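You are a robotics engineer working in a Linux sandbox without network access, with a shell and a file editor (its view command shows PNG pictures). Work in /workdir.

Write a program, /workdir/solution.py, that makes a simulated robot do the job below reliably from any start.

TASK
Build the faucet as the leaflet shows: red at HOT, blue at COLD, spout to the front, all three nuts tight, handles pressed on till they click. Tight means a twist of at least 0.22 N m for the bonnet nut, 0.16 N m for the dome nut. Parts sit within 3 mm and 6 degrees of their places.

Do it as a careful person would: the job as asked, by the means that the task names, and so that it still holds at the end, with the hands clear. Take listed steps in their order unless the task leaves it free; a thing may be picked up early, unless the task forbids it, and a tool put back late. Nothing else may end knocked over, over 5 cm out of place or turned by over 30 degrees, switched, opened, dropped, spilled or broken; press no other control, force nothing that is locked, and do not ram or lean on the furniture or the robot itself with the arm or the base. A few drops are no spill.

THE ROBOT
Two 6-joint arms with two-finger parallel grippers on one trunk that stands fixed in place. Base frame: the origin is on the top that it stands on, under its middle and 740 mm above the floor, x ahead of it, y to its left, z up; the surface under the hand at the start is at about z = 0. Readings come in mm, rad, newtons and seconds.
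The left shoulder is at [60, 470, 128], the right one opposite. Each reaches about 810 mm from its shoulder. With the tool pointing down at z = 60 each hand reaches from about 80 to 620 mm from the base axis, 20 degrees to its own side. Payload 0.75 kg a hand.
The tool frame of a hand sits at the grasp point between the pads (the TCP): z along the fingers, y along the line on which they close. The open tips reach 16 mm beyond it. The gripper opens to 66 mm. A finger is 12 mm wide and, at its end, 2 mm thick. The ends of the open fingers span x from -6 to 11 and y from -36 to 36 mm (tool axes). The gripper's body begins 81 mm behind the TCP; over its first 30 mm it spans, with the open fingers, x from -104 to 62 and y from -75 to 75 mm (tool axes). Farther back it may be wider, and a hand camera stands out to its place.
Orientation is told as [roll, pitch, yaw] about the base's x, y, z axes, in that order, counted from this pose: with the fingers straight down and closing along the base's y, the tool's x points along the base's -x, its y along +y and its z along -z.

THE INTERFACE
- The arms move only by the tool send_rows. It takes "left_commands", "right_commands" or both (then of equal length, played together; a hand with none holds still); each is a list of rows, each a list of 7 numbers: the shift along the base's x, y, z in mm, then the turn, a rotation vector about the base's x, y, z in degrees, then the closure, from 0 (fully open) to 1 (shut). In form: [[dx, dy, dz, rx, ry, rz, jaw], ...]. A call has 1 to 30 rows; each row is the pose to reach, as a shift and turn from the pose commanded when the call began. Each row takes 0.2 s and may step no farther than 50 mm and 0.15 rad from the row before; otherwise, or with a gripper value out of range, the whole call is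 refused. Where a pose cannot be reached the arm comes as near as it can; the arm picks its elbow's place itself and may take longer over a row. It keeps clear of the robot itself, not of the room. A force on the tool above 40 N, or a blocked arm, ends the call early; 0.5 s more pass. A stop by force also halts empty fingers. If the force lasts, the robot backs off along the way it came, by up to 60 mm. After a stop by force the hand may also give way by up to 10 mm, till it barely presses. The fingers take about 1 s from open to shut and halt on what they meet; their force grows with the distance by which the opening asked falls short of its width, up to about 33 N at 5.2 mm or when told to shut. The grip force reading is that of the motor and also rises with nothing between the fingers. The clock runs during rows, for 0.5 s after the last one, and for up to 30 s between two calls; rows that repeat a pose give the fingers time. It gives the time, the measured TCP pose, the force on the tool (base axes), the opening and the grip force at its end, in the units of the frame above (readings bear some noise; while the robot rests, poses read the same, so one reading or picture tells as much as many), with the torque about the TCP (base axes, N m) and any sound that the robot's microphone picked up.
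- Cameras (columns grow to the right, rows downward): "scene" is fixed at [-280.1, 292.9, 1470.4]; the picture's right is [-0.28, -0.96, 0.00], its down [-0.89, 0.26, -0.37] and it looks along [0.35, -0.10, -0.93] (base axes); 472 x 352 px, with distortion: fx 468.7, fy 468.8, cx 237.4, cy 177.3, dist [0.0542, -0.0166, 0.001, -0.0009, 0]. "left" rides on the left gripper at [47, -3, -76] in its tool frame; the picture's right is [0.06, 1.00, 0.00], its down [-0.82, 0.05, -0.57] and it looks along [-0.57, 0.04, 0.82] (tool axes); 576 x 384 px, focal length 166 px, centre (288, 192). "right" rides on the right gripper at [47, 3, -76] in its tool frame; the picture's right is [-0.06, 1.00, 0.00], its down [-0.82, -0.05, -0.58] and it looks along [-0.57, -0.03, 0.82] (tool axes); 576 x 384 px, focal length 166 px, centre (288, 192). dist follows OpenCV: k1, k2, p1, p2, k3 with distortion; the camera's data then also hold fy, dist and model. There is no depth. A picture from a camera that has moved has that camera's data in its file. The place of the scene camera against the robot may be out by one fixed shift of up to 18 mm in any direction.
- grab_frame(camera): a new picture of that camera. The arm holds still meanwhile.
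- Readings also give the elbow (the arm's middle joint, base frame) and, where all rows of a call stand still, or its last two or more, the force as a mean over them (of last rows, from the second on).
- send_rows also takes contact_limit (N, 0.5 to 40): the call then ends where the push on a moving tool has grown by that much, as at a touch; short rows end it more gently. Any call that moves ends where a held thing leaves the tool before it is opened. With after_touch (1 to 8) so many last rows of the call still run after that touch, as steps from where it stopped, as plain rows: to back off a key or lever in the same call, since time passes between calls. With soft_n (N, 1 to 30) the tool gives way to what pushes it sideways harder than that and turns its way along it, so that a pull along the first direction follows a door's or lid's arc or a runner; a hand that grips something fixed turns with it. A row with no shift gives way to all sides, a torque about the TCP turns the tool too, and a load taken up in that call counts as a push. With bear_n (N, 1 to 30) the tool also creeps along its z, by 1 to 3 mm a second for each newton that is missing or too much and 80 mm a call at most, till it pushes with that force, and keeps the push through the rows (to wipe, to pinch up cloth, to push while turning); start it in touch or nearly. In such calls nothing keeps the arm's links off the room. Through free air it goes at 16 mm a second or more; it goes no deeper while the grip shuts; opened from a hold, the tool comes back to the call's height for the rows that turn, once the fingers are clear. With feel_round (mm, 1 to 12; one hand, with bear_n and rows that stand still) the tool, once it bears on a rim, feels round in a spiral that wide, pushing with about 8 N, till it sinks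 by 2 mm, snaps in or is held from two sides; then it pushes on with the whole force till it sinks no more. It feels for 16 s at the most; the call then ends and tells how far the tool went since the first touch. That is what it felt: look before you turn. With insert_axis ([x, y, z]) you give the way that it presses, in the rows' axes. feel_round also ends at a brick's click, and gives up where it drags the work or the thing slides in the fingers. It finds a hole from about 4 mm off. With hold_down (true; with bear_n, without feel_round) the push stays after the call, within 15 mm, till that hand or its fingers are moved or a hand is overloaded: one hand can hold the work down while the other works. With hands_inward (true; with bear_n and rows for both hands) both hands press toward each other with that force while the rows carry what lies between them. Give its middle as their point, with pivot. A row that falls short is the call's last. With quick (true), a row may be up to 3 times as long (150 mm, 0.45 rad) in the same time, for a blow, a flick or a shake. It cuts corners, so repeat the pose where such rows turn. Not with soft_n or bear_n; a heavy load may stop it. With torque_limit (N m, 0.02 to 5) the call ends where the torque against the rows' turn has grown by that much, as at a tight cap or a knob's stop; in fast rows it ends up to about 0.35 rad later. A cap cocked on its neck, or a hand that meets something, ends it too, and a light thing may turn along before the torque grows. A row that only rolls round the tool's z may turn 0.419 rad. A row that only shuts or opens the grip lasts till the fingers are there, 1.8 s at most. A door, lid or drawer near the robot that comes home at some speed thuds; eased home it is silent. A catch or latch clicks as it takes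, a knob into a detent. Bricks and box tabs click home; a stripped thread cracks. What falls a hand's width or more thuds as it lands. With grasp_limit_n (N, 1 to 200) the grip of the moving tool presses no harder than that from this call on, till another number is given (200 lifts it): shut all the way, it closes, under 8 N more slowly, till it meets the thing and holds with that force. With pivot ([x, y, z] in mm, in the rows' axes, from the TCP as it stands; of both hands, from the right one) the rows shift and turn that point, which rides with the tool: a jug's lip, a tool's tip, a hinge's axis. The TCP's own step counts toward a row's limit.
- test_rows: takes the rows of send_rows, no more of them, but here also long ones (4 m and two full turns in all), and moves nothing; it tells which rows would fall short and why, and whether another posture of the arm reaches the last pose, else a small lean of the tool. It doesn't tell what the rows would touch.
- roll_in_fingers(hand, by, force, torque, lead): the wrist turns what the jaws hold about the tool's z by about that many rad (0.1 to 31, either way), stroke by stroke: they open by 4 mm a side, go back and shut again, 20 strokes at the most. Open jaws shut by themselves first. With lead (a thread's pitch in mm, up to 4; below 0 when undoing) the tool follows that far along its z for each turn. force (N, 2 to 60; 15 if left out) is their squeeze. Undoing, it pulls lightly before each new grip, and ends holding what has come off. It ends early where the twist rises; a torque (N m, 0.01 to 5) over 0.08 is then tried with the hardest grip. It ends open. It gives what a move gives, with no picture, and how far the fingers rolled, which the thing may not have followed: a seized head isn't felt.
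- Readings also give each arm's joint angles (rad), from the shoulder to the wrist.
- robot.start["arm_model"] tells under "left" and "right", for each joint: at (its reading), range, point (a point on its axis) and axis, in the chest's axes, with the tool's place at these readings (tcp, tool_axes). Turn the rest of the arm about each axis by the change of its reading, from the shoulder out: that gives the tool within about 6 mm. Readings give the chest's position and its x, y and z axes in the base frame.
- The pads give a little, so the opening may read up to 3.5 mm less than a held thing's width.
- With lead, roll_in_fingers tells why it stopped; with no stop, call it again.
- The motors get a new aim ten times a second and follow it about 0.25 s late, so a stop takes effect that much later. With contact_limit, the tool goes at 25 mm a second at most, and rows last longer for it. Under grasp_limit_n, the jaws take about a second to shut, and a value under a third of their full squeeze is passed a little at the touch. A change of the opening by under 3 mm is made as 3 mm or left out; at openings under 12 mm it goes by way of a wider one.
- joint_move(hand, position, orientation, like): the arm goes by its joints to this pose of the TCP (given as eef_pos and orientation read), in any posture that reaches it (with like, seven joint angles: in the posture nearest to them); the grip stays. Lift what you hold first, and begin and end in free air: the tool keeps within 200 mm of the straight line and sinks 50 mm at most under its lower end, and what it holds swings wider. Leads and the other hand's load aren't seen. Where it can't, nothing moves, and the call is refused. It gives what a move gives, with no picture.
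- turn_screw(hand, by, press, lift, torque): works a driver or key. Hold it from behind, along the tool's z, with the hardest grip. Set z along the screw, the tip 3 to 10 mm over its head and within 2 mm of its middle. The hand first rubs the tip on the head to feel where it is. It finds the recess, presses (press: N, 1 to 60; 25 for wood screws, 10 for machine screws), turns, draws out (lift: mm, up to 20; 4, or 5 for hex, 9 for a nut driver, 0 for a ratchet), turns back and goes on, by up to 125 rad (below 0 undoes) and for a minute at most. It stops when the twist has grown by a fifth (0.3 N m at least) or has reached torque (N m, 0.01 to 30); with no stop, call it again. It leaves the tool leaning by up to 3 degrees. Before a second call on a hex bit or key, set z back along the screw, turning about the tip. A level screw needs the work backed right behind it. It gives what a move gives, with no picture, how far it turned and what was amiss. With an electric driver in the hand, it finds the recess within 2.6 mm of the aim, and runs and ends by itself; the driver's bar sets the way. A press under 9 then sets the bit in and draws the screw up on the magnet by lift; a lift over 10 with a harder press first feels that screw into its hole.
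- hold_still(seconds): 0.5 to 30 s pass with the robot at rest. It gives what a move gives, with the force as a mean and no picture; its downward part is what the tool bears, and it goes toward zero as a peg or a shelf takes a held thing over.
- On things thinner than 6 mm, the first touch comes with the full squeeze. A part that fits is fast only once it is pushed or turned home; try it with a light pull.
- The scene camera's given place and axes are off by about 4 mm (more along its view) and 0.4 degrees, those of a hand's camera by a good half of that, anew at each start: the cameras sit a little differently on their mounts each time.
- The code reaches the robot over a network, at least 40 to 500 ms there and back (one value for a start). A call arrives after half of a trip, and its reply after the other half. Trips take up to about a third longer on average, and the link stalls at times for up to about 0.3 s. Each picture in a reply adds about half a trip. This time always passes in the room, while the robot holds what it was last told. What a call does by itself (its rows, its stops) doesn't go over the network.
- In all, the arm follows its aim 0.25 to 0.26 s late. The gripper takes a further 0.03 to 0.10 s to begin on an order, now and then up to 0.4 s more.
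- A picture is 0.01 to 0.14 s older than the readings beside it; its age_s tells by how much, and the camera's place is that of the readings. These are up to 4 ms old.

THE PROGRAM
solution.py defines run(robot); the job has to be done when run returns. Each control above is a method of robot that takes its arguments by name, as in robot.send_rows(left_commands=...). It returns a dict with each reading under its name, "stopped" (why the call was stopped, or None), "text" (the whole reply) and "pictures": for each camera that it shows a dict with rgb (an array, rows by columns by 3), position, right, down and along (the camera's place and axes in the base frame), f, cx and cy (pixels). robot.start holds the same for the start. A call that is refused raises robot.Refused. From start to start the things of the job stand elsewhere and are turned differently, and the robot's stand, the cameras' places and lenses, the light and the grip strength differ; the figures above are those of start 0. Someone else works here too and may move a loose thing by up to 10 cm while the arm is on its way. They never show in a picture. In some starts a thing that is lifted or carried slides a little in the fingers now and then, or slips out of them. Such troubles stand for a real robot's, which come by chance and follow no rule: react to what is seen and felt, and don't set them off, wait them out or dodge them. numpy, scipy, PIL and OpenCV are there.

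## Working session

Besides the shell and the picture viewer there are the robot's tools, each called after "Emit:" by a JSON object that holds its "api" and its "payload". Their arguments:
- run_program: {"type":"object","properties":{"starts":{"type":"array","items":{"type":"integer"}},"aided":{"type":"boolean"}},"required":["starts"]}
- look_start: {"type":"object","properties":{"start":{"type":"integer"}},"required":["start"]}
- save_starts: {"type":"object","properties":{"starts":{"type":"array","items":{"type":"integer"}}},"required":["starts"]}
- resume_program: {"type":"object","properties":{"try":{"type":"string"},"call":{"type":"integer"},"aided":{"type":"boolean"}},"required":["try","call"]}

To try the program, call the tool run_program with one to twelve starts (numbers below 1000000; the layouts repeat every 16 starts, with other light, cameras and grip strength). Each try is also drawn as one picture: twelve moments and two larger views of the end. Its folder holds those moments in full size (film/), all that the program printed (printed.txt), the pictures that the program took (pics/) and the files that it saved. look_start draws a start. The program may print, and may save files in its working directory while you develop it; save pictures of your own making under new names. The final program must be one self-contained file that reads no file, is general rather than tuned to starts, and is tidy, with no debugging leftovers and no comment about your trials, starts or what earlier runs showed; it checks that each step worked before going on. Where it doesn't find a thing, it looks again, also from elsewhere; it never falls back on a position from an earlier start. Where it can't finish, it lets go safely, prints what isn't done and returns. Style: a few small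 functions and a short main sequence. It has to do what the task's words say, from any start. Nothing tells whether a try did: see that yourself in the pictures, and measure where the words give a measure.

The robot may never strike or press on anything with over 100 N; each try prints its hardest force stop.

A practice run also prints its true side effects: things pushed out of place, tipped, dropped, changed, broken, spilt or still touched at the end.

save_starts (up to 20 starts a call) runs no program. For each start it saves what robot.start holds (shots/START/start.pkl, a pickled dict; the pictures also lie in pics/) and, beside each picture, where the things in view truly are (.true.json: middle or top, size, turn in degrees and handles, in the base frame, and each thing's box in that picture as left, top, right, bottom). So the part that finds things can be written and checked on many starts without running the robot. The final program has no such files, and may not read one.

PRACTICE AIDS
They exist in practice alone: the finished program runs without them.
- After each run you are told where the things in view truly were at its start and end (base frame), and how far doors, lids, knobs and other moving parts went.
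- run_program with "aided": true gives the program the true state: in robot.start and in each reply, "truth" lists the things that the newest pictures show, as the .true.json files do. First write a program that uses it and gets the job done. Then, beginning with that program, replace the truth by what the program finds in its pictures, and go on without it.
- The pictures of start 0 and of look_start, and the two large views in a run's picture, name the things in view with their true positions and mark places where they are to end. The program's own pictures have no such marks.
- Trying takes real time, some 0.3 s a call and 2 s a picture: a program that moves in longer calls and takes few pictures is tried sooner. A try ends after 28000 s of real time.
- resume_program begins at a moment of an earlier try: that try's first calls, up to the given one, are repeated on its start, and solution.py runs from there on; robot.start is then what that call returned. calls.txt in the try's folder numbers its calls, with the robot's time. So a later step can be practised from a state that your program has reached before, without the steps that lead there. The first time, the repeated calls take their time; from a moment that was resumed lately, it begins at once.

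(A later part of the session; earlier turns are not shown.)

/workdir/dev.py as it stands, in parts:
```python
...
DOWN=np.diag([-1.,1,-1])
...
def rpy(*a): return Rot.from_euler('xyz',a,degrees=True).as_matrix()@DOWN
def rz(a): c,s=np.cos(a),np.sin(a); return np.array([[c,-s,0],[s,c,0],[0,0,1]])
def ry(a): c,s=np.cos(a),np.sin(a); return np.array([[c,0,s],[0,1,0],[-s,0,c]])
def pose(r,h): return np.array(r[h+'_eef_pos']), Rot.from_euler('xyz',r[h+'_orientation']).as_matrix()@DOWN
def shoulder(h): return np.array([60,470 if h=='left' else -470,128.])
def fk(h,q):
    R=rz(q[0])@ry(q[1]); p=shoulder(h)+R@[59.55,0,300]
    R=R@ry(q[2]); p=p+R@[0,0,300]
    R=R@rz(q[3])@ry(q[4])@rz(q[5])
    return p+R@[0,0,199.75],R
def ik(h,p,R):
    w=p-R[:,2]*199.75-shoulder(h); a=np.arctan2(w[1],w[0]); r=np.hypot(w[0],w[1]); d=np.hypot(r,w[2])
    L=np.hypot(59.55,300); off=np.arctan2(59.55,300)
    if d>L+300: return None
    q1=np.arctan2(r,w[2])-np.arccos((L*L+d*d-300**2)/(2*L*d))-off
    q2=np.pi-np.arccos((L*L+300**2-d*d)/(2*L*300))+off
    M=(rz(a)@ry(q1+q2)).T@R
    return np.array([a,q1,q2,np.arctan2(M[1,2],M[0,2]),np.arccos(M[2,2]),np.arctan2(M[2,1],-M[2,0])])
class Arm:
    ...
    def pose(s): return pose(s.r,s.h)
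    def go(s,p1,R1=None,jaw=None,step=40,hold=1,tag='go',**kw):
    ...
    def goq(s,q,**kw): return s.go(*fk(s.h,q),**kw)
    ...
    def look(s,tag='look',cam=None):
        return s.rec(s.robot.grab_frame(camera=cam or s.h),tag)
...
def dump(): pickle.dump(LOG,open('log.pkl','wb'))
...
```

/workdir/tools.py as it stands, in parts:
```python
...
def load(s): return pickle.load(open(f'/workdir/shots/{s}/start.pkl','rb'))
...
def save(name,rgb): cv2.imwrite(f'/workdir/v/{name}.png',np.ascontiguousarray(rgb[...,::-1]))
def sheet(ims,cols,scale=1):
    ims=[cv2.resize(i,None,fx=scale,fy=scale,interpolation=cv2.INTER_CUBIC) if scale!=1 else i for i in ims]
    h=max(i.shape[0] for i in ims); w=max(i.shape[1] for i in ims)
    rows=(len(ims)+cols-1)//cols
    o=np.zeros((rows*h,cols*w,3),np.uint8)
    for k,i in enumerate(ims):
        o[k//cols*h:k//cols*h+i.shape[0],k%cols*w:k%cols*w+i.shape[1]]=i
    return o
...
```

```bash
cd /workdir && python3 -c "
from tools import *
from dev import *
np.set_printoptions(precision=1,suppress=True,linewidth=200)
L=pickle.load(open('runs/005_start10/log.pkl','rb'))
for e in L:
    r=e['r'];qc=ik('left',*e['cmd'][:2]);q=ik('left',*pose(r,'left'))
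    if e['tag']=='go': q0=qc; print(qc)
    print((qc-q0)*1000,(q-q0)*1000,(q-qc)*1000,r['left_contact_force'],r['t'])
"
```

```text
[-0.7 -0.   1.7 -0.   1.5 -0.2]
[0. 0. 0. 0. 0. 0.] [-2.8 -5.2 10.4  3.5  4.5 -2.7] [-2.8 -5.2 10.4  3.5  4.5 -2.7] [-3.2, 2.9, -1.8] 2.6
[5. 8. 8. 8. 8. 8.] [-3.1  1.5  9.1 11.6  5.5 -1.8] [-8.1 -6.5  1.1  3.6 -2.5 -9.8] [-1.7, 1.1, -0.7] 3.8
[10. 16. 16. 16. 16. 16.] [ 6.8  9.2 16.  12.9 12.1 16.2] [-3.2 -6.8 -0.  -3.1 -3.9  0.2] [-1.1, 0.6, 0.1] 5.2
[15. 24. 24. 24. 24. 24.] [ 7.7 18.9 21.2 24.5 22.  16.4] [-7.3 -5.1 -2.8  0.5 -2.  -7.6] [-0.2, -0.9, 2.5] 6.4
[20. 32. 32. 32. 32. 32.] [15.2 25.1 32.4 29.3 29.  30.9] [-4.8 -6.9  0.4 -2.7 -3.  -1.1] [-0.2, 0.4, 2.1] 7.6
[25. 40. 40. 40. 40. 40.] [16.8 31.8 40.4 42.5 37.2 30.1] [-8.2 -8.2  0.4  2.5 -2.8 -9.9] [0.4, -1.0, 1.9] 8.8
[30. 48. 48. 48. 48. 48.] [24.3 39.8 48.8 48.4 45.6 45.8] [-5.7 -8.2  0.8  0.4 -2.4 -2.2] [-0.9, 0.3, 0.3] 10.0
[25. 40. 40. 40. 40. 40.] [25.1 44.2 47.4 43.3 41.7 36.8] [ 0.1  4.2  7.4  3.3  1.7 -3.2] [0.3, 0.1, -0.5] 11.3
[20. 32. 32. 32. 32. 32.] [20.7 44.1 42.2 37.5 34.3 34.3] [ 0.7 12.1 10.2  5.5  2.3  2.3] [2.1, -1.0, -2.6] 12.4
[15. 24. 24. 24. 24. 24.] [16.1 42.1 31.7 30.  32.2 23.1] [ 1.1 18.1  7.7  6.   8.2 -0.9] [1.0, -1.0, -2.5] 13.8
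[10. 16. 16. 16. 16. 16.] [ 8.1 30.1 26.  24.8 18.2 15.8] [-1.9 14.1 10.   8.8  2.2 -0.2] [1.2, -0.3, -2.9] 15.0
[5. 8. 8. 8. 8. 8.] [ 4.7 21.7 20.4 15.1 10.8  4. ] [-0.3 13.7 12.4  7.1  2.8 -4. ] [1.3, -0.4, -3.1] 16.2
[ 0. -0.  0.  0.  0.  0.] [ 0.9 16.7 11.3  5.   4.2  0.9] [ 0.9 16.7 11.3  5.   4.2  0.9] [1.1, -1.0, -2.1] 17.4
[-5. -8. -8. -8. -8. -8.] [-5.8  7.6  0.9 -2.8 -3.8 -5.1] [-0.8 15.6  8.9  5.2  4.2  2.9] [2.0, -1.8, -2.0] 18.7
[-10. -16. -16. -16. -16. -16.] [ -5.9  -1.7  -3.2 -12.9 -14.6 -13. ] [ 4.1 14.3 12.8  3.1  1.4  3. ] [0.6, -1.0, -3.0] 19.9
[-15. -24. -24. -24. -24. -24.] [-13.5 -10.2 -11.8 -17.4 -21.8 -21.9] [ 1.5 13.8 12.2  6.6  2.2  2.1] [1.7, 0.4, -3.7] 21.1
[-20. -32. -32. -32. -32. -32.] [-20.  -16.8 -21.2 -22.9 -26.8 -35.4] [-0.  15.2 10.8  9.1  5.2 -3.4] [2.0, -0.4, -2.2] 22.3
[-15. -24. -24. -24. -24. -24.] [-21.2 -16.8 -22.  -20.8 -27.3 -30.9] [-6.2  7.2  2.   3.2 -3.3 -6.9] [3.0, -2.7, 0.0] 23.4
[-10. -16. -16. -16. -16. -16.] [-18.4 -17.6 -16.1 -11.1 -20.3 -27.4] [ -8.4  -1.6  -0.1   4.9  -4.3 -11.4] [1.7, -0.9, 0.9] 24.6
[-5. -8. -8. -8. -8. -8.] [ -8.2 -13.4  -8.5  -8.6 -11.   -9.8] [-3.2 -5.4 -0.5 -0.6 -3.  -1.8] [-0.1, -1.1, 2.3] 25.8
[ 0. -0.  0.  0.  0.  0.] [-6.1 -6.2 -1.8  1.7 -1.9 -6.9] [-6.1 -6.2 -1.8  1.7 -1.9 -6.9] [-0.6, 0.9, 1.0] 27.0
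[5. 8. 8. 8. 8. 8.] [ 2.1  1.9  5.   6.7  8.4 -1.1] [-2.9 -6.1 -3.  -1.3  0.4 -9.1] [-0.2, -0.7, 1.9] 28.2
[10. 16. 16. 16. 16. 16.] [ 2.4  7.3 15.4 19.3 10.5  8.1] [-7.6 -8.7 -0.6  3.3 -5.5 -7.9] [0.7, -0.5, 0.6] 29.4
[10. 16. 16. 16. 16. 16.] [ 3.7  9.  16.7 19.3 14.7  8.6] [-6.3 -7.   0.7  3.3 -1.3 -7.4] [-1.4, 0.5, 1.2] 32.3
[10. 16. 16. 16. 16. 16.] [ 4.7  8.5 18.5 18.2 14.1 10.6] [-5.3 -7.5  2.5  2.2 -1.9 -5.4] [-0.7, 0.0, 0.0] 35.3
[10. 16. 16. 16. 16. 16.] [ 3.6  9.9 17.7 19.8 15.9  8.4] [-6.4 -6.1  1.7  3.8 -0.1 -7.6] [-0.8, 0.2, -0.1] 38.3
[-0.9  0.6  0.7  0.   1.8 -0.4]
[0. 0. 0. 0. 0. 0.] [-1.5  5.4  1.   7.8  4.2  0.6] [-1.5  5.4  1.   7.8  4.2  0.6] [-6.7, 9.4, -4.3] 40.9
[5. 8. 8. 8. 8. 8.] [-1.   6.5 14.6 13.4  2.5  0.5] [-6.  -1.5  6.6  5.4 -5.5 -7.5] [1.2, -0.7, 3.0] 42.1
[10. 16. 16. 16. 16. 16.] [ 5.1 16.5 20.4 20.4 13.1  8.6] [-4.9  0.5  4.4  4.4 -2.9 -7.4] [-5.4, 6.0, -2.1] 43.5
[15. 24. 24. 24. 24. 24.] [ 8.8 24.6 25.4 29.3 20.8 23.9] [-6.2  0.6  1.4  5.3 -3.2 -0.1] [0.5, -0.3, 1.7] 44.7
[20. 32. 32. 32. 32. 32.] [14.3 27.5 39.  37.9 22.2 29.7] [-5.7 -4.5  7.   5.9 -9.8 -2.3] [0.6, -0.8, 1.4] 45.9
[25. 40. 40. 40. 40. 40.] [21.  35.5 44.  39.1 33.7 37.8] [-4.  -4.5  4.  -0.9 -6.3 -2.2] [1.0, -0.1, 1.0] 47.1
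[30. 48. 48. 48. 48. 48.] [24.6 45.1 50.7 51.3 41.4 45.5] [-5.4 -2.9  2.7  3.3 -6.6 -2.5] [-0.8, -0.5, 2.1] 48.3
[25. 40. 40. 40. 40. 40.] [25.2 45.4 51.  49.4 40.1 45.6] [ 0.2  5.4 11.   9.4  0.1  5.6] [-0.6, 1.6, -0.3] 49.5
[20. 32. 32. 32. 32. 32.] [22.9 46.4 49.  37.3 27.8 37.4] [ 2.9 14.4 17.   5.3 -4.2  5.4] [0.8, -1.5, -0.6] 50.7
[15. 24. 24. 24. 24. 24.] [15.  46.1 44.2 33.8 20.4 30.1] [ 0.  22.1 20.2  9.8 -3.6  6.1] [0.9, -1.1, -2.9] 52.0
[10. 16. 16. 16. 16. 16.] [ 9.8 42.6 35.8 25.1 11.9 13.1] [-0.2 26.6 19.8  9.1 -4.1 -2.9] [3.6, -4.6, -1.5] 53.2
[5. 8. 8. 8. 8. 8.] [ 5.1 28.9 27.7 18.4 -2.1  5.9] [  0.1  20.9  19.7  10.4 -10.1  -2.1] [7.7, -8.2, 1.8] 54.6
[ 0.  0. -0.  0.  0. -0.] [ 1.8 27.2  8.5  6.1  0.2 -0.2] [ 1.8 27.2  8.5  6.1  0.2 -0.2] [-0.6, 0.5, -3.0] 55.8
[-5. -8. -8. -8. -8. -8.] [ -6.   19.8   7.4   3.  -10.8  -8.9] [-1.  27.8 15.4 11.  -2.8 -0.9] [4.0, -5.8, -0.3] 57.0
[-10. -16. -16. -16. -16. -16.] [ -9.1  11.2  -5.3  -8.5 -17.1 -14.5] [ 0.9 27.2 10.7  7.5 -1.1  1.5] [0.5, 0.0, -4.1] 58.2
[-15. -24. -24. -24. -24. -24.] [-16.9  -0.2  -8.6 -11.5 -30.8 -22.5] [-1.9 23.8 15.4 12.5 -6.8  1.5] [6.4, -8.6, 2.6] 59.4
[-20. -32. -32. -32. -32. -32.] [-18.7  -3.3 -18.8 -21.9 -36.3 -29.1] [ 1.3 28.7 13.2 10.1 -4.3  2.9] [3.8, -5.5, -1.1] 60.5
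[-15. -24. -24. -24. -24. -24.] [-18.9  -3.2 -21.2 -17.3 -32.  -28.5] [-3.9 20.8  2.8  6.7 -8.  -4.5] [6.4, -8.5, 2.6] 61.7
[-10. -16. -16. -16. -16. -16.] [-18.3  -3.8 -11.7  -9.2 -19.  -26.7] [ -8.3  12.2   4.3   6.8  -3.  -10.7] [-1.9, -0.1, -1.6] 62.9
[-5. -8. -8. -8. -8. -8.] [-12.1  -4.7  -1.1  -2.3 -14.7 -13.2] [-7.1  3.3  6.9  5.7 -6.7 -5.2] [-1.7, 2.6, -1.5] 64.2
[ 0.  0. -0.  0.  0. -0.] [-7.7 -2.8  4.3  7.3 -8.3 -4.7] [-7.7 -2.8  4.3  7.3 -8.3 -4.7] [0.0, 0.6, 1.3] 65.3
[5. 8. 8. 8. 8. 8.] [-1.1  5.  13.5 14.2 -2.1  3.5] [ -6.1  -3.    5.5   6.2 -10.1  -4.5] [0.6, -0.5, 1.4] 66.5
[10. 16. 16. 16. 16. 16.] [ 7.8 16.3 23.3 15.7 11.5 11.2] [-2.2  0.3  7.3 -0.3 -4.5 -4.8] [2.1, -2.5, 4.3] 67.9
[10. 16. 16. 16. 16. 16.] [ 7.7 17.5 26.8 20.6 10.9 11.3] [-2.3  1.5 10.8  4.6 -5.1 -4.7] [0.3, -0.8, 2.1] 70.9
[10. 16. 16. 16. 16. 16.] [ 7.5 17.  29.1 21.5  9.5 11.2] [-2.5  1.  13.1  5.5 -6.5 -4.8] [0.1, -0.8, 1.4] 73.9
[10. 16. 16. 16. 16. 16.] [ 7.8 18.2 28.3 21.5  9.1 11.5] [-2.2  2.2 12.3  5.5 -6.9 -4.5] [0.6, -0.1, 1.4] 76.8
```

```bash
cd /workdir && python3 -c "
from tools import *
from dev import *
np.set_printoptions(precision=1,suppress=True,linewidth=200)
L=pickle.load(open('runs/005_start10/log.pkl','rb'))
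for e in L[:8]+L[20:26]+L[-5:]:
    r=e['r'];qc=ik('left',*e['cmd'][:2]);q=np.delete(r['left_joint angles'],2)*[-1,1,1,-1,1,-1]
    print(r['left_eef_pos'],r['left_orientation'],(q-qc)*1000,(q-ik('left',*pose(r,'left')))*1000,r['right_eef_pos'],r['right_orientation'])
print(L[-1]['r']['text'])
"
```

```text
[327.0, 252.1, 198.7] [0.005, 0.009, -0.524] [-2.3 -5.6 10.5  3.   6.5 -1.9] [ 0.5 -0.4  0.1 -0.5  2.   0.8] [395.4, -469.2, 203.0] [0.002, 0.014, -0.002]
[328.4, 252.9, 196.8] [0.014, 0.014, -0.526] [-7.3 -6.6  0.5  2.  -1.5 -9.9] [ 0.8 -0.1 -0.5 -1.6  1.  -0.1] [395.4, -469.2, 203.0] [0.002, 0.014, -0.002]
[328.8, 257.3, 192.2] [0.018, 0.035, -0.534] [-3.3 -6.6 -0.5 -4.  -2.5 -0.9] [-0.1  0.3 -0.4 -0.9  1.4 -1.1] [395.4, -469.2, 202.9] [0.002, 0.012, -0.002]
[328.4, 261.0, 187.5] [0.033, 0.058, -0.534] [-8.3 -5.6 -3.5 -0.  -2.5 -6.9] [-1.  -0.5 -0.7 -0.5 -0.5  0.7] [395.4, -469.2, 202.9] [0.002, 0.012, -0.002]
[327.6, 266.1, 182.4] [0.04, 0.082, -0.541] [-4.3 -6.6  1.5 -2.  -1.5 -0.9] [0.5 0.4 1.1 0.7 1.5 0.2] [395.4, -469.2, 202.9] [0.002, 0.012, -0.002]
[327.0, 270.6, 178.2] [0.056, 0.103, -0.539] [-8.3 -7.6  0.5  2.  -2.5 -8.9] [-0.1  0.7  0.1 -0.5  0.3  1. ] [395.4, -469.2, 202.9] [0.002, 0.012, -0.002]
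[326.5, 275.6, 173.5] [0.063, 0.128, -0.547] [-6.3 -6.6 -0.5  1.  -1.5 -0.9] [-0.5  1.6 -1.3  0.6  0.8  1.3] [395.4, -469.2, 202.8] [0.002, 0.012, -0.002]
[327.1, 274.2, 172.3] [0.059, 0.127, -0.537] [-1.3  4.4  7.5  4.   2.5 -1.9] [-1.4  0.3  0.2  0.7  0.8  1.3] [395.4, -469.3, 202.8] [0.002, 0.012, -0.002]
[329.1, 248.4, 202.7] [0.0, -0.01, -0.523] [-5.3 -5.6 -1.5  2.  -0.5 -3.9] [0.8 0.7 0.3 0.3 1.3 3. ] [395.5, -469.4, 202.8] [0.002, 0.012, -0.002]
[329.2, 253.3, 197.9] [0.009, 0.014, -0.521] [-2.3 -5.6 -4.5 -3.   1.5 -6.9] [ 0.6  0.6 -1.5 -1.7  1.   2.2] [395.5, -469.4, 202.8] [0.002, 0.012, -0.002]
[328.9, 256.9, 193.0] [0.024, 0.03, -0.531] [-7.3 -7.6 -0.5  3.  -4.5 -5.9] [ 0.3  1.2  0.1 -0.3  0.9  2. ] [395.5, -469.4, 202.8] [0.002, 0.012, -0.002]
[328.4, 257.9, 192.1] [0.025, 0.037, -0.53] [-7.3 -7.6  1.5  3.  -1.5 -5.9] [-1.  -0.5  0.8 -0.3 -0.3  1.5] [395.5, -469.4, 202.8] [0.002, 0.012, -0.002]
[328.2, 258.2, 191.7] [0.024, 0.038, -0.531] [-7.3 -6.6  1.5  3.  -1.5 -5.9] [-2.   0.9 -1.   0.8  0.4 -0.5] [395.5, -469.4, 202.8] [0.002, 0.011, -0.002]
[328.1, 258.2, 191.5] [0.026, 0.04, -0.53] [-7.3 -6.6  3.5  3.   0.5 -5.9] [-0.9 -0.4  1.8 -0.8  0.6  1.7] [395.5, -469.4, 202.8] [0.002, 0.011, -0.002]
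[381.1, 62.2, 193.5] [0.019, 0.01, -0.525] [-5.9 -1.5  3.3  6.  -7.4 -3.5] [ 0.1  1.6 -2.2 -0.2  2.7  1. ] [395.5, -469.5, 202.9] [0.002, 0.011, -0.002]
[382.8, 67.9, 184.9] [0.033, 0.042, -0.523] [-2.9  0.5  6.3 -0.  -4.4 -3.5] [-0.7  0.2 -1.   0.3  0.1  1.2] [395.5, -469.5, 202.9] [0.002, 0.011, -0.002]
[383.3, 68.7, 183.3] [0.039, 0.044, -0.522] [-2.9  0.5 13.3  5.  -6.4 -3.5] [-0.6 -1.   2.4  0.4 -1.3  1.2] [395.5, -469.5, 202.9] [0.004, 0.011, -0.002]
[383.3, 68.8, 182.9] [0.04, 0.044, -0.522] [-2.9  0.5 13.3  5.  -6.4 -3.5] [-0.4 -0.5  0.2 -0.5  0.1  1.3] [395.5, -469.6, 202.9] [0.004, 0.011, -0.002]
[383.6, 68.7, 182.5] [0.04, 0.044, -0.522] [-2.9  0.5 13.3  5.  -6.4 -3.5] [-0.7 -1.7  1.  -0.5  0.5  0.9] [395.5, -469.6, 202.9] [0.004, 0.011, -0.002]
t: 76.8
left_eef_pos: [383.6, 68.7, 182.5]
left_orientation: [0.04, 0.044, -0.522]
left_contact_force: [0.6, -0.1, 1.4]
left_mean force: [0.43, -0.35, 0.89]
left_ft_torque: [0.02, 0.07, 0.01]
left_finger_gap: 65.9
left_gripper_force: 0.1
left_joint angles: [0.901, 0.661, 0.0, 0.728, -0.021, 1.808, 0.372]
left_elbow: [204.2, 289.0, 327.9]
right_eef_pos: [395.5, -469.6, 202.9]
right_orientation: [0.004, 0.011, -0.002]
right_contact_force: [-0.4, 0.0, 0.9]
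right_mean force: [-0.05, -0.09, 0.07]
right_ft_torque: [0.0, 0.03, -0.01]
right_finger_gap: 65.9
right_gripper_force: 0.1
right_joint angles: [0.0, -0.068, 0.0, 1.735, 0.003, 1.487, 0.002]
right_elbow: [99.2, -470.0, 431.2]
chest position: [-0.1, -0.1, 128.2]
chest axes: [[1.0, 0.0, 0.0], [0.0, 1.0, 0.0], [0.0, 0.0, 1.0]]
```

```bash
cd /workdir
cat > exp.py <<'EOF'
def run(robot):
    rng=np.random.default_rng(1)
    L=Arm(robot,'left')
    try:
        L.go([330,300,260],rpy(0,0,-30))
        n=0
        while n<44:
            p=np.array([rng.uniform(150,450),rng.uniform(-20,420),rng.uniform(170,260)])
            tgt=np.array([330,150])+rng.normal(0,60,2)
            yaw=np.degrees(np.arctan2(*(tgt-p[:2])[::-1]))+rng.normal(0,25)
            az=L.az(p); rel=(yaw-az+180)%360-180
            if abs(rel)>130 or np.hypot(*p[:2])<230: continue
            R=rz(np.radians(az))@Rot.from_euler('xy',rng.normal(0,[8,12]),degrees=True).as_matrix()@rz(np.radians(rel))@DOWN
            q=ik('left',p,R)
            if q is None or q[1]<-0.25 or q[2]<0.5 or q[4]>2.1: continue
            qq=ik('left',L.p,L.R)
            L.goq((q+qq)/2+[0,-.05,-.05,0,.1,0],hold=0)
            L.go(p,R,hold=3); L.look(); n+=1
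            if n%6==0:
                d=np.array([.04,.04,.04,.06,.06,.06])
                L.goq(q+d); L.go(p,R,hold=3); L.look()
                L.goq(q-d); L.go(p,R,hold=3); L.look()
    finally: dump()
EOF
cat dev.py exp.py > solution.py
```

```text
(no output)
```

Emit:
{"api": "run_program", "payload": {"starts": [9,5], "aided": true}}

```text
start 9: the program ran to its end; ended at 252 s after 175 calls; force stops 0; side effects: none; picture: runs/006_start9/film.png
truly, at the start (base frame, mm): faucet base middle [396.0, 156.0, 63.0], turned -90.0 degrees; hot cartridge middle [170.0, 259.0, 24.0], turned -16.0 degrees; bell cover middle [248.0, 126.0, 14.0], turned 74.0 degrees; cold cartridge middle [306.0, 300.0, 9.0], turned -53.0 degrees; bell cover middle [138.0, 87.0, 14.0], turned 77.0 degrees; bearing ring middle [247.0, 386.0, 22.0], turned -88.0 degrees; swivel spout middle [344.0, 464.0, 57.0], turned -88.0 degrees; bonnet nut middle [285.0, 39.0, 8.0], turned -173.0 degrees; hot handle middle [418.0, -160.0, 13.0], turned -84.0 degrees; bonnet nut middle [224.0, -112.0, 8.0], turned 22.0 degrees; cold handle middle [335.0, -90.0, 13.0], turned -12.0 degrees; dome nut middle [588.0, -73.0, 11.0], turned -105.0 degrees; small-parts cup middle [389.0, -380.0, 50.0], turned -92.0 degrees; mesh lid middle [409.0, -473.0, 13.0], turned -87.0 degrees; slotted lid middle [409.0, -563.0, 13.0], turned -88.0 degrees; cutlery cup middle [249.0, -380.0, 50.0], turned -88.0 degrees
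truly, at the end (base frame, mm): faucet base middle [396.0, 156.0, 63.0], turned -90.0 degrees; hot cartridge middle [170.0, 259.0, 24.0], turned -16.0 degrees; bell cover middle [248.0, 126.0, 14.0], turned 74.0 degrees; cold cartridge middle [306.0, 300.0, 9.0], turned -53.0 degrees; bell cover middle [138.0, 87.0, 14.0], turned 77.0 degrees; bearing ring middle [247.0, 386.0, 22.0], turned -88.0 degrees; swivel spout middle [344.0, 464.0, 57.0], turned -88.0 degrees; bonnet nut middle [285.0, 39.0, 8.0], turned -173.0 degrees; hot handle middle [418.0, -160.0, 13.0], turned -84.0 degrees; bonnet nut middle [224.0, -112.0, 8.0], turned 22.0 degrees; cold handle middle [335.0, -90.0, 13.0], turned -12.0 degrees; dome nut middle [588.0, -73.0, 11.0], turned -105.0 degrees; small-parts cup middle [389.0, -380.0, 50.0], turned -92.0 degrees; mesh lid middle [409.0, -473.0, 13.0], turned -87.0 degrees; slotted lid middle [409.0, -563.0, 13.0], turned -88.0 degrees; cutlery cup middle [249.0, -380.0, 50.0], turned -88.0 degrees

start 5: the program ran to its end; ended at 240 s after 175 calls; force stops 0; side effects: none; picture: runs/006_start5/film.png
truly, at the start (base frame, mm): faucet base middle [356.0, 152.0, 63.0], turned -91.0 degrees; hot cartridge middle [184.0, 266.0, 24.0], turned 94.0 degrees; bell cover middle [173.0, 156.0, 14.0], turned 169.0 degrees; cold cartridge middle [244.0, 155.0, 24.0], turned 130.0 degrees; bell cover middle [244.0, 30.0, 14.0], turned 87.0 degrees; bearing ring middle [261.0, 405.0, 22.0], turned -80.0 degrees; swivel spout middle [346.0, 495.0, 57.0], turned -80.0 degrees; bonnet nut middle [159.0, -28.0, 8.0], turned 38.0 degrees; hot handle middle [444.0, -181.0, 13.0], turned -80.0 degrees; bonnet nut middle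 [257.0, -77.0, 8.0], turned -70.0 degrees; cold handle middle [338.0, -92.0, 13.0], turned -37.0 degrees; dome nut middle [539.0, -80.0, 11.0], turned -83.0 degrees; small-parts cup middle [389.0, -380.0, 50.0], turned -92.0 degrees; mesh lid middle [409.0, -473.0, 13.0], turned -87.0 degrees; slotted lid middle [409.0, -563.0, 13.0], turned -88.0 degrees; cutlery cup middle [249.0, -380.0, 50.0], turned -88.0 degrees
truly, at the end (base frame, mm): faucet base middle [356.0, 152.0, 63.0], turned -91.0 degrees; hot cartridge middle [184.0, 266.0, 24.0], turned 94.0 degrees; bell cover middle [173.0, 156.0, 14.0], turned 169.0 degrees; cold cartridge middle [244.0, 155.0, 24.0], turned 130.0 degrees; bell cover middle [244.0, 30.0, 14.0], turned 87.0 degrees; bearing ring middle [261.0, 405.0, 22.0], turned -80.0 degrees; swivel spout middle [346.0, 495.0, 57.0], turned -80.0 degrees; bonnet nut middle [159.0, -28.0, 8.0], turned 38.0 degrees; hot handle middle [444.0, -181.0, 13.0], turned -80.0 degrees; bonnet nut middle [257.0, -77.0, 8.0], turned -70.0 degrees; cold handle middle [338.0, -92.0, 13.0], turned -37.0 degrees; dome nut middle [539.0, -80.0, 11.0], turned -83.0 degrees; small-parts cup middle [389.0, -380.0, 50.0], turned -92.0 degrees; mesh lid middle [409.0, -473.0, 13.0], turned -87.0 degrees; slotted lid middle [409.0, -563.0, 13.0], turned -88.0 degrees; cutlery cup middle [249.0, -380.0, 50.0], turned -88.0 degrees
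```

```bash
cd /workdir && python3 -c "
from tools import *
L=pickle.load(open('runs/006_start9/log.pkl','rb'))
ims=[e['r']['pictures']['left']['rgb'][::-1,::-1] for e in L if e['tag']=='look']
save('a',sheet(ims[:6]+ims[8:11],3))
print(len(ims))
# finger mask
for s in (9,5):
    L=pickle.load(open(f'runs/006_start{s}/log.pkl','rb'))
    a=np.array([e['r']['pictures']['left']['rgb'] for e in L if e['tag']=='look']).mean(3)
    m=np.percentile(a,80,axis=0)
    cv2.imwrite(f'v/m{s}.png',m.astype(np.uint8))
"
```

```text
58
```

View /workdir/v/a.png

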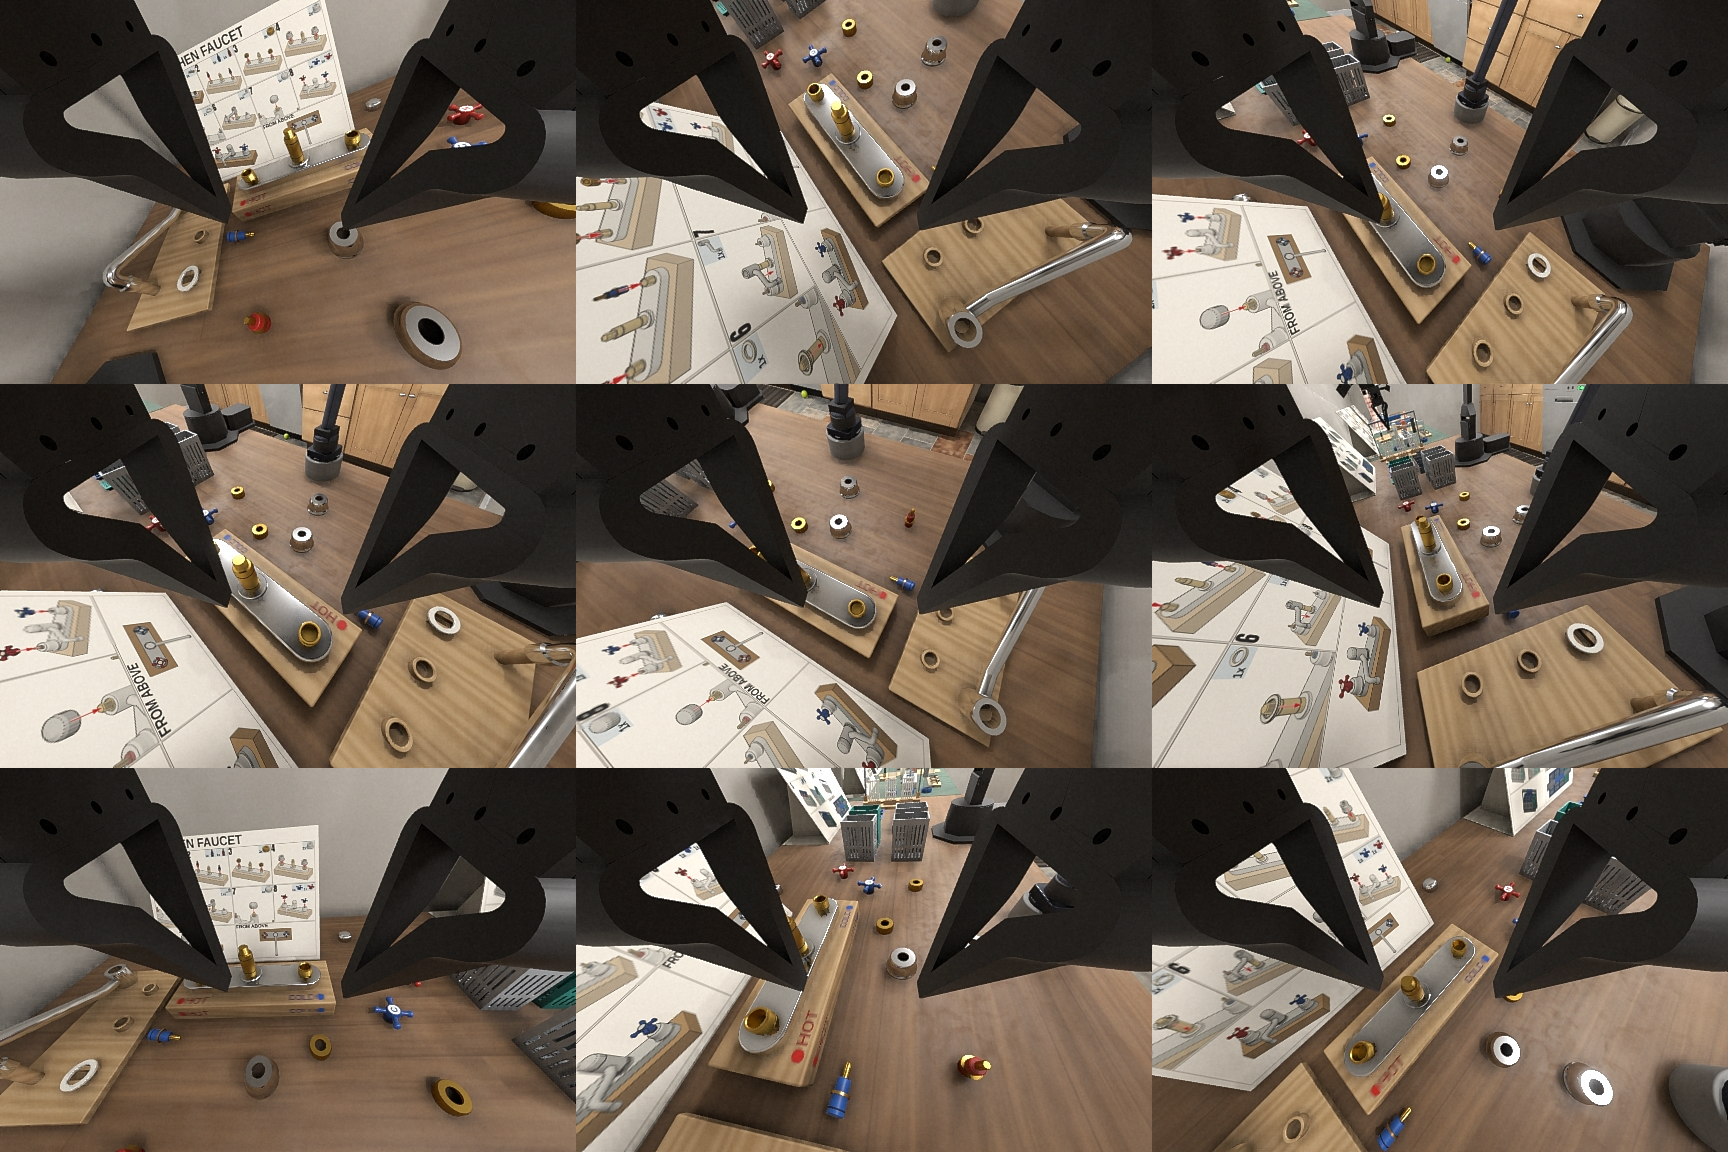

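```bash
cd /workdir && cat > sfm.py <<'EOF'
import sys
from tools import *
from dev import *
from scipy.optimize import least_squares
from scipy.sparse import lil_matrix
np.set_printoptions(precision=2,suppress=True,linewidth=200)
s=int(sys.argv[1])
L=pickle.load(open(f'runs/006_start{s}/log.pkl','rb'))
V=[dict(e['r']['pictures']['left'],r=L[i-1]['r'],truth=e['r']['truth'],cmd=e['cmd']) for i,e in enumerate(L) if e['tag']=='look']
m=cv2.imread(f'v/m{s}.png',0); free=cv2.erode((m>75).astype(np.uint8),np.ones((7,7)))
T={t['name']:t for v in V for t in v['truth']}
print(T['faucet leaflet'],T['faucet parts board'])
for v in V:
    v['R']=np.array([v['right'],v['down'],v['along']]).T; u,_,w=np.linalg.svd(v['R']); v['R']=u@w
    v['p']=np.array(v['position']); v['R0']=v['R'].copy(); v['p0']=v['p'].copy(); v['g']=cv2.cvtColor(v['rgb'],cv2.COLOR_RGB2GRAY)
def pr(R,p,P):
    d=(P-p)@R; return np.stack([288+165.8*d[...,0]/np.maximum(d[...,2],1e-3),192+165.8*d[...,1]/np.maximum(d[...,2],1e-3)],-1)
lf=T['faucet leaflet']['centre']; bs=T['faucet base']['centre']; bd=T['faucet parts board']['centre']
a=np.radians(20)
planes=[(np.array([lf[0]-96,lf[1]+260,-30.]),np.array([0,-1.,0]),np.array([np.sin(a),0,np.cos(a)]),520,340),
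        (np.array([60,620,10.]),np.array([0,-1.,0]),np.array([1.,0,0]),900,520),
        (np.array([bs[0]-90,bs[1]+190,40.]),np.array([0,-1.,0]),np.array([1.,0,0]),380,180)]
sift=cv2.SIFT_create(contrastThreshold=0.015)
obs=[];npt=0
for o,e1,e2,W,H in planes:
    G=o+np.arange(W)[None,:,None]*e1+np.arange(H)[:,None,None]*e2
    F=[]
    for v in V:
        uv=pr(v['R'],v['p'],G).astype(np.float32)
        im=cv2.remap(v['g'],uv[...,0],uv[...,1],cv2.INTER_CUBIC); mk=cv2.remap(free,uv[...,0],uv[...,1],cv2.INTER_NEAREST)
        mk=cv2.erode(mk,np.ones((9,9)))
        kp,de=sift.detectAndCompute(im,mk)
        xy=np.array([k.pt for k in kp]).reshape(-1,2)
        F.append((xy,de,pr(v['R'],v['p'],o+xy[:,:1]*e1+xy[:,1:]*e2),np.array([k.angle for k in kp])))
    par={}
    def find(x):
        while par.setdefault(x,x)!=x: x=par[x]
        return x
    for i in range(len(V)):
        for j in range(i):
            A,B=F[i],F[j]
            if len(A[0])<8 or len(B[0])<8: continue
            D=np.sqrt(np.maximum((A[1]**2).sum(1)[:,None]+(B[1]**2).sum(1)-2*A[1]@B[1].T,0))
            D[np.linalg.norm(A[0][:,None]-B[0],axis=2)>50]=1e3
            D[np.abs((A[3][:,None]-B[3]+180)%360-180)>25]=1e3
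            k=D.argmin(1); ds=np.sort(D,1); ok=np.where((ds[:,0]<0.7*ds[:,1])&(ds[:,0]<220))[0]
            if len(ok)<10: continue
            Hm,inl=cv2.findHomography(A[0][ok],B[0][k[ok]],cv2.RANSAC,1.5)
            if inl is None or inl.sum()<10: continue
            for x in ok[inl.ravel()>0]: par[find((i,x))]=find((j,k[x]))
    tr={}
    for x in list(par): tr.setdefault(find(x),[]).append(x)
    n0=npt
    for t in tr.values():
        if len(t)>=4 and len({i for i,_ in t})==len(t):
            for i,x in t: obs.append((i,npt,*F[i][2][x],*(o+F[i][0][x][0]*e1+F[i][0][x][1]*e2)))
            npt+=1
    print('plane pts',npt-n0)
obs=np.array(obs); ci=obs[:,0].astype(int); pi=obs[:,1].astype(int)
P=np.array([obs[pi==k,4:].mean(0) for k in range(npt)])
print(np.bincount(ci,minlength=len(V)))
pickle.dump((V,obs,P,T),open(f'sfm{s}.pkl','wb'))
EOF
time python3 sfm.py 9; python3 sfm.py 5
```

```text
{'name': 'faucet leaflet', 'centre': [599.0, 219.0, 133.0], 'size': [420.0, 193.0, 265.0], 'yaw': -91.0, 'tilt': 0, 'foot_top_z': [0.0, 265.0]} {'name': 'faucet parts board', 'centre': [336.0, 424.0, 25.0], 'size': [150.0, 280.0, 50.0], 'yaw': -88.0, 'tilt': 0, 'foot_top_z': [0.0, 50.0]}
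plane pts 1615
plane pts 991
plane pts 219
[685 316 418 314 480 311 305 353 487 248 441 258 512 612 564 614 227 400 398 270 571 236 228 238 335 294 406 411 386 301 301 344 585 370 324 333 591 456 419 482 235 336 772 514 624 683 654 673 269
 725 376 374  90 146 142 177 349  96]
real	4m17.144s
user	7m38.758s
sys	0m15.805s
Traceback (most recent call last):
  File "/workdir/sfm.py", line 12, in <module>
    print(T['faucet leaflet'],T['faucet parts board'])
          ~^^^^^^^^^^^^^^^^^^
KeyError: 'faucet leaflet'
```

```bash
cd /workdir && sed -i "s/^print(T\['faucet leaflet'\],T\['faucet parts board'\])/T.setdefault('faucet leaflet',{'centre':[625,210,133]}); T.setdefault('faucet parts board',{'centre':[340,450,25]})/" sfm.py && (OMP_NUM_THREADS=1 OPENBLAS_NUM_THREADS=1 python3 sfm.py 5 > sfm5.txt 2>&1 &) ; cat > ba.py <<'EOF'
import sys
from tools import *
from dev import *
import scipy.sparse as sp, scipy.sparse.linalg as spl
np.set_printoptions(precision=2,suppress=True,linewidth=200)
s=int(sys.argv[1])
V,obs,P,T=pickle.load(open(f'sfm{s}.pkl','rb'))
ci=obs[:,0].astype(int); pi=obs[:,1].astype(int); uv=obs[:,2:4]
R=np.array([v['R'] for v in V]); p=np.array([v['p'] for v in V]); R0=R.copy(); p0=p.copy(); P0=P.copy()
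n=len(V); m=len(P); K=np.array([165.8,288,192,0.])
def skew(d):
    o=np.zeros(d.shape+(3,)); o[...,0,1]=-d[...,2];o[...,0,2]=d[...,1];o[...,1,0]=d[...,2];o[...,1,2]=-d[...,0];o[...,2,0]=-d[...,1];o[...,2,1]=d[...,0]; return o
for it,sc in enumerate([10,8,5,3,2,1.5,1,1,.7,.5,.5,.5,.5,.5,.5,.5]):
    D=P[pi]-p[ci]; d=np.einsum('nij,ni->nj',R[ci],D); x=d[:,:2]/d[:,2:]
    r2=(x**2).sum(1,keepdims=True)
    r=K[0]*x*(1+K[3]*r2)+K[1:3]-uv
    Jd=np.zeros((len(r),2,3)); Jd[:,0,0]=Jd[:,1,1]=K[0]/d[:,2]; Jd[:,:,2]=-K[0]*x/d[:,2:]
    JP=Jd@R[ci].transpose(0,2,1); Jc=np.concatenate([-JP,JP@skew(D)],2)
    JK=np.zeros((len(r),2,4)); JK[:,:,0]=x; JK[:,0,1]=1; JK[:,1,2]=1; JK[:,:,3]=K[0]*x*r2
    e=np.linalg.norm(r,axis=1); w=1/np.sqrt(1+(e/sc)**2)**(2 if it>6 else 1)/sc
    rows=np.arange(2*len(r)).reshape(-1,2,1)
    def blk(J,c0,k,N): return sp.csr_matrix(((J*w[:,None,None]).ravel(),(np.broadcast_to(rows,J.shape).ravel(),np.broadcast_to(c0[:,None,None]+np.arange(k),J.shape).ravel())),shape=(2*len(r),N))
    A=sp.hstack([blk(Jc,ci*6,6,6*n),blk(JK,ci*0,4,4)]).tocsr(); B=blk(JP,pi*3,3,3*m); b=(r*w[:,None]).ravel()
    pw=np.r_[np.tile([1/15]*3+[1/.08]*3,n),[1/2,1/2,1/2,1/.02] if it>8 else [1e3,1e3,1e3,1e5]]**2
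    pr=np.r_[np.c_[p-p0,Rot.from_matrix(R@R0.transpose(0,2,1)).as_rotvec()].ravel(),K-[165.8,288,192,0]]
    U=(A.T@A).toarray()+np.diag(pw); W=A.T@B
    Vb=np.zeros((m,3,3)); np.add.at(Vb,pi,np.einsum('nki,nkj->nij',JP,JP)*(w*w)[:,None,None]); Vb+=np.eye(3)/60**2
    Vi=sp.bsr_matrix((np.linalg.inv(Vb),np.arange(m),np.arange(m+1))).tocsr()
    ga=A.T@b+pw*pr; gb=B.T@b
    da=-np.linalg.solve(U-(W@Vi@W.T).toarray(),ga-W@(Vi@gb)); db=-Vi@(gb+W.T@da)
    dc=da[:-4].reshape(n,6); p+=dc[:,:3]; R=Rot.from_rotvec(dc[:,3:]).as_matrix()@R; P+=db.reshape(-1,3); K+=da[-4:]
print(np.median(e),(e<1).mean(),K[:3],K[3]*1000)
good=np.bincount(pi,e<0.7,m)>=5
pickle.dump((V,R,p,P[good],T,K),open(f'ba{s}.pkl','wb'))
for i in range(14): print(p[i]-p0[i],np.degrees(Rot.from_matrix(R[i]@R0[i].T).as_rotvec()))
EOF
time OMP_NUM_THREADS=1 python3 ba.py 9
```

```text
0.16782163826704574 0.9428856411813175 [165.88 287.52 191.56] 0.1501837317722381
[-0.15 -2.94  5.74] [-0.42 -2.5  -0.57]
[ 2.63  0.25 -2.52] [ 0.8  -0.22 -0.34]
[ 1.4   2.71 -1.51] [ 1.1  -0.14  0.27]
[ 0.6  -0.58 -3.03] [ 1.04 -0.02 -0.42]
[ 2.92  2.4  -2.8 ] [ 0.85 -0.03 -0.14]
[  0.25   1.81 -10.88] [ 1.08  1.66 -0.7 ]
[  0.06   1.31 -10.89] [ 1.14  1.72 -0.77]
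[  0.32   1.86 -10.82] [ 1.09  1.7  -0.66]
[ 0.1  -4.62  8.22] [-0.39 -2.11  0.17]
[-1.04 -0.27 -0.8 ] [ 0.72 -0.8  -1.02]
[-1.   -2.82  2.92] [ 0.96 -1.09  0.37]
[-1.28  1.5  -3.  ] [ 1.55  0.32 -0.98]
[-2.33 -6.77  7.74] [ 0.24 -1.84  0.34]
[ 2.24  3.71 -6.65] [ 1.03  0.75 -0.27]
real	0m2.333s
user	0m2.048s
sys	0m0.153s
```

```bash
cd /workdir && cat > fitk.py <<'EOF'
import sys
from tools import *
from dev import *
from scipy.optimize import least_squares
np.set_printoptions(precision=2,suppress=True,linewidth=200)
s=int(sys.argv[1])
V,R,p,P,T,K=pickle.load(open(f'ba{s}.pkl','rb'))
Rc=np.array([[6,99.8,0],[-81.7,4.85,-57.5],[-57.35,3.5,81.85]]).T/100; u,_,w=np.linalg.svd(Rc); Rc=u@w; tc=np.array([46.8,-2.6,-77])
Q=[]
for v in V:
    Rt=v['R0']@Rc.T; Q.append(ik('left',v['p0']-Rt@tc,Rt))
Q=np.array(Q)
def frames(q):
    o=shoulder('left'); out=[]
    R=rz(q[0]); out.append((o,np.array([0,0,1.]))); out.append((o,R[:,1]))
    R=R@ry(q[1]); e=o+R@[59.55,0,300]; out.append((e,R[:,1]))
    R=R@ry(q[2]); w=e+R@[0,0,300]; out.append((w,R[:,2])); R=R@rz(q[3]); out.append((w,R[:,1])); R=R@ry(q[4]); out.append((w,R[:,2])); R=R@rz(q[5])
    ms=[(1,0.8,(o+e)/2+(e-o)*.2),(2,0.75,e+(w-e)*.55),(5,0.9,w+R@[-10,0,85])]
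    tau=np.array([sum(m*np.cross(c-pt,[0,0,-9.81e-3])@ax for k,m,c in ms if k>=j) for j,(pt,ax) in enumerate(out)])
    return tau
TAU=np.array([frames(q) for q in Q]); print('tau range',TAU.min(0),TAU.max(0)); print('q range',Q.min(0),Q.max(0))
def run(name,feats):
    def model(x):
        res=[];G=Rot.from_rotvec(x[:3]).as_matrix()
        for i,q in enumerate(Q):
            dq=np.zeros(6)
            for k,(j,f) in enumerate(feats): dq[j]+=x[13+k]*f(q,TAU[i])
            pt,Rt=fk('left',q+dq); pc=pt+Rt@(tc+x[7:10]); Rcam=Rt@Rot.from_rotvec(x[10:13]).as_matrix()@Rc
            res.append(np.r_[G@(p[i]-[300,200,0])*(1+x[6])+[300,200,0]+x[3:6]-pc,Rot.from_matrix(G@R[i]@Rcam.T).as_rotvec()*300])
        return np.array(res)
    sig=np.r_[.05,.05,.01,30,30,30,.03,2,2,2,.005,.005,.005,[.05]*len(feats)]
    o=least_squares(lambda x:np.r_[model(x).ravel(),x/sig*.5],np.zeros(len(sig)),x_scale=sig,loss='soft_l1')
    r=model(o.x); x=o.x
    print(name,'rms mm',r[:,:3].std(0),'deg',np.degrees(r[:,3:].std(0)/300),'\n   G',np.degrees(x[:3]),x[3:6],'sc',x[6]*100,'he',x[7:10],np.degrees(x[10:13]),'\n   ',np.degrees(x[13:]))
    G=Rot.from_rotvec(x[:3]).as_matrix(); Pw=(P-[300,200,0])@G.T*(1+x[6])+[300,200,0]+x[3:6]
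    return x,r,Pw,G
off=[(j,lambda q,t:1) for j in range(1,6)]
sag=[(j,lambda q,t,j=j:t[j]) for j in range(1,6)]
sgn=[(j,lambda q,t,j=j:np.tanh(t[j]/.05)) for j in range(3,6)]
gain=[(j,lambda q,t,j=j:q[j]-Q[:,j].mean()) for j in range(6)]
run('off',off); run('off+sag',off+sag); run('off+sag+sgn',off+sag+sgn); x,r,Pw,G=run('off+sag+sgn+gain',off+sag+sgn+gain)
tb=Pw[(np.abs(Pw[:,2])<9)&(Pw[:,0]<490)&(Pw[:,1]<330)&(Pw[:,1]>-200)]
o=least_squares(lambda c:tb[:,2]-c[0]-(tb[:,:2]-[300,200])@c[1:],np.zeros(3),loss='cauchy',f_scale=.5); print(len(tb),o.x[0],np.degrees(o.x[1:]))
pickle.dump((x,G),open(f'fit{s}.pkl','wb'))
EOF
OMP_NUM_THREADS=1 python3 fitk.py 9; cat sfm5.txt
```

```text
tau range [ 0.    3.49  3.51 -0.22 -0.33 -0.04] [0.   8.31 4.14 0.3  0.28 0.02]
q range [-1.28 -0.21  0.9  -0.44  1.23 -2.21] [-0.18  0.56  2.    0.33  2.    2.12]
off rms mm [0.22 0.25 0.2 ] deg [0.04 0.04 0.04] 
   G [ 2.65 -1.15  1.24] [ 9.73 19.88 -2.87] sc -1.5244356249620328 he [-0.65 -1.57  2.87] [-0.1  -0.    0.01] 
    [ 0.29  0.4   3.8   0.55 -1.11]
off+sag rms mm [0.22 0.25 0.2 ] deg [0.04 0.04 0.04] 
   G [ 2.65 -1.15  1.24] [ 9.72 19.9  -2.85] sc -1.5253578696682404 he [-0.64 -1.57  2.84] [-0.1  -0.    0.01] 
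    [ 0.27  0.44  3.8   0.55 -1.11  0.   -0.01 -0.01 -0.04 -0.58]
off+sag+sgn rms mm [0.22 0.25 0.2 ] deg [0.03 0.04 0.04] 
   G [ 2.65 -1.15  1.24] [ 9.72 19.9  -2.83] sc -1.5278722106880478 he [-0.65 -1.57  2.84] [-0.1  -0.    0.01] 
    [ 0.27  0.44  3.8   0.55 -1.11  0.   -0.01  0.01  0.07 -0.64 -0.   -0.02  0.  ]
off+sag+sgn+gain rms mm [0.22 0.25 0.2 ] deg [0.03 0.03 0.04] 
   G [ 2.63 -1.18  1.24] [ 9.67 19.93 -2.44] sc -1.4941923916868767 he [-0.59 -1.58  2.77] [-0.1   0.01  0.01] 
    [-0.07  0.61  3.82  0.59 -1.11  0.05 -0.06 -0.32  0.03 -0.59  0.   -0.02  0.01  0.05 -0.29  0.02 -0.21 -0.04  0.01]
50 3.464217579254757 [0.23 0.01]
```

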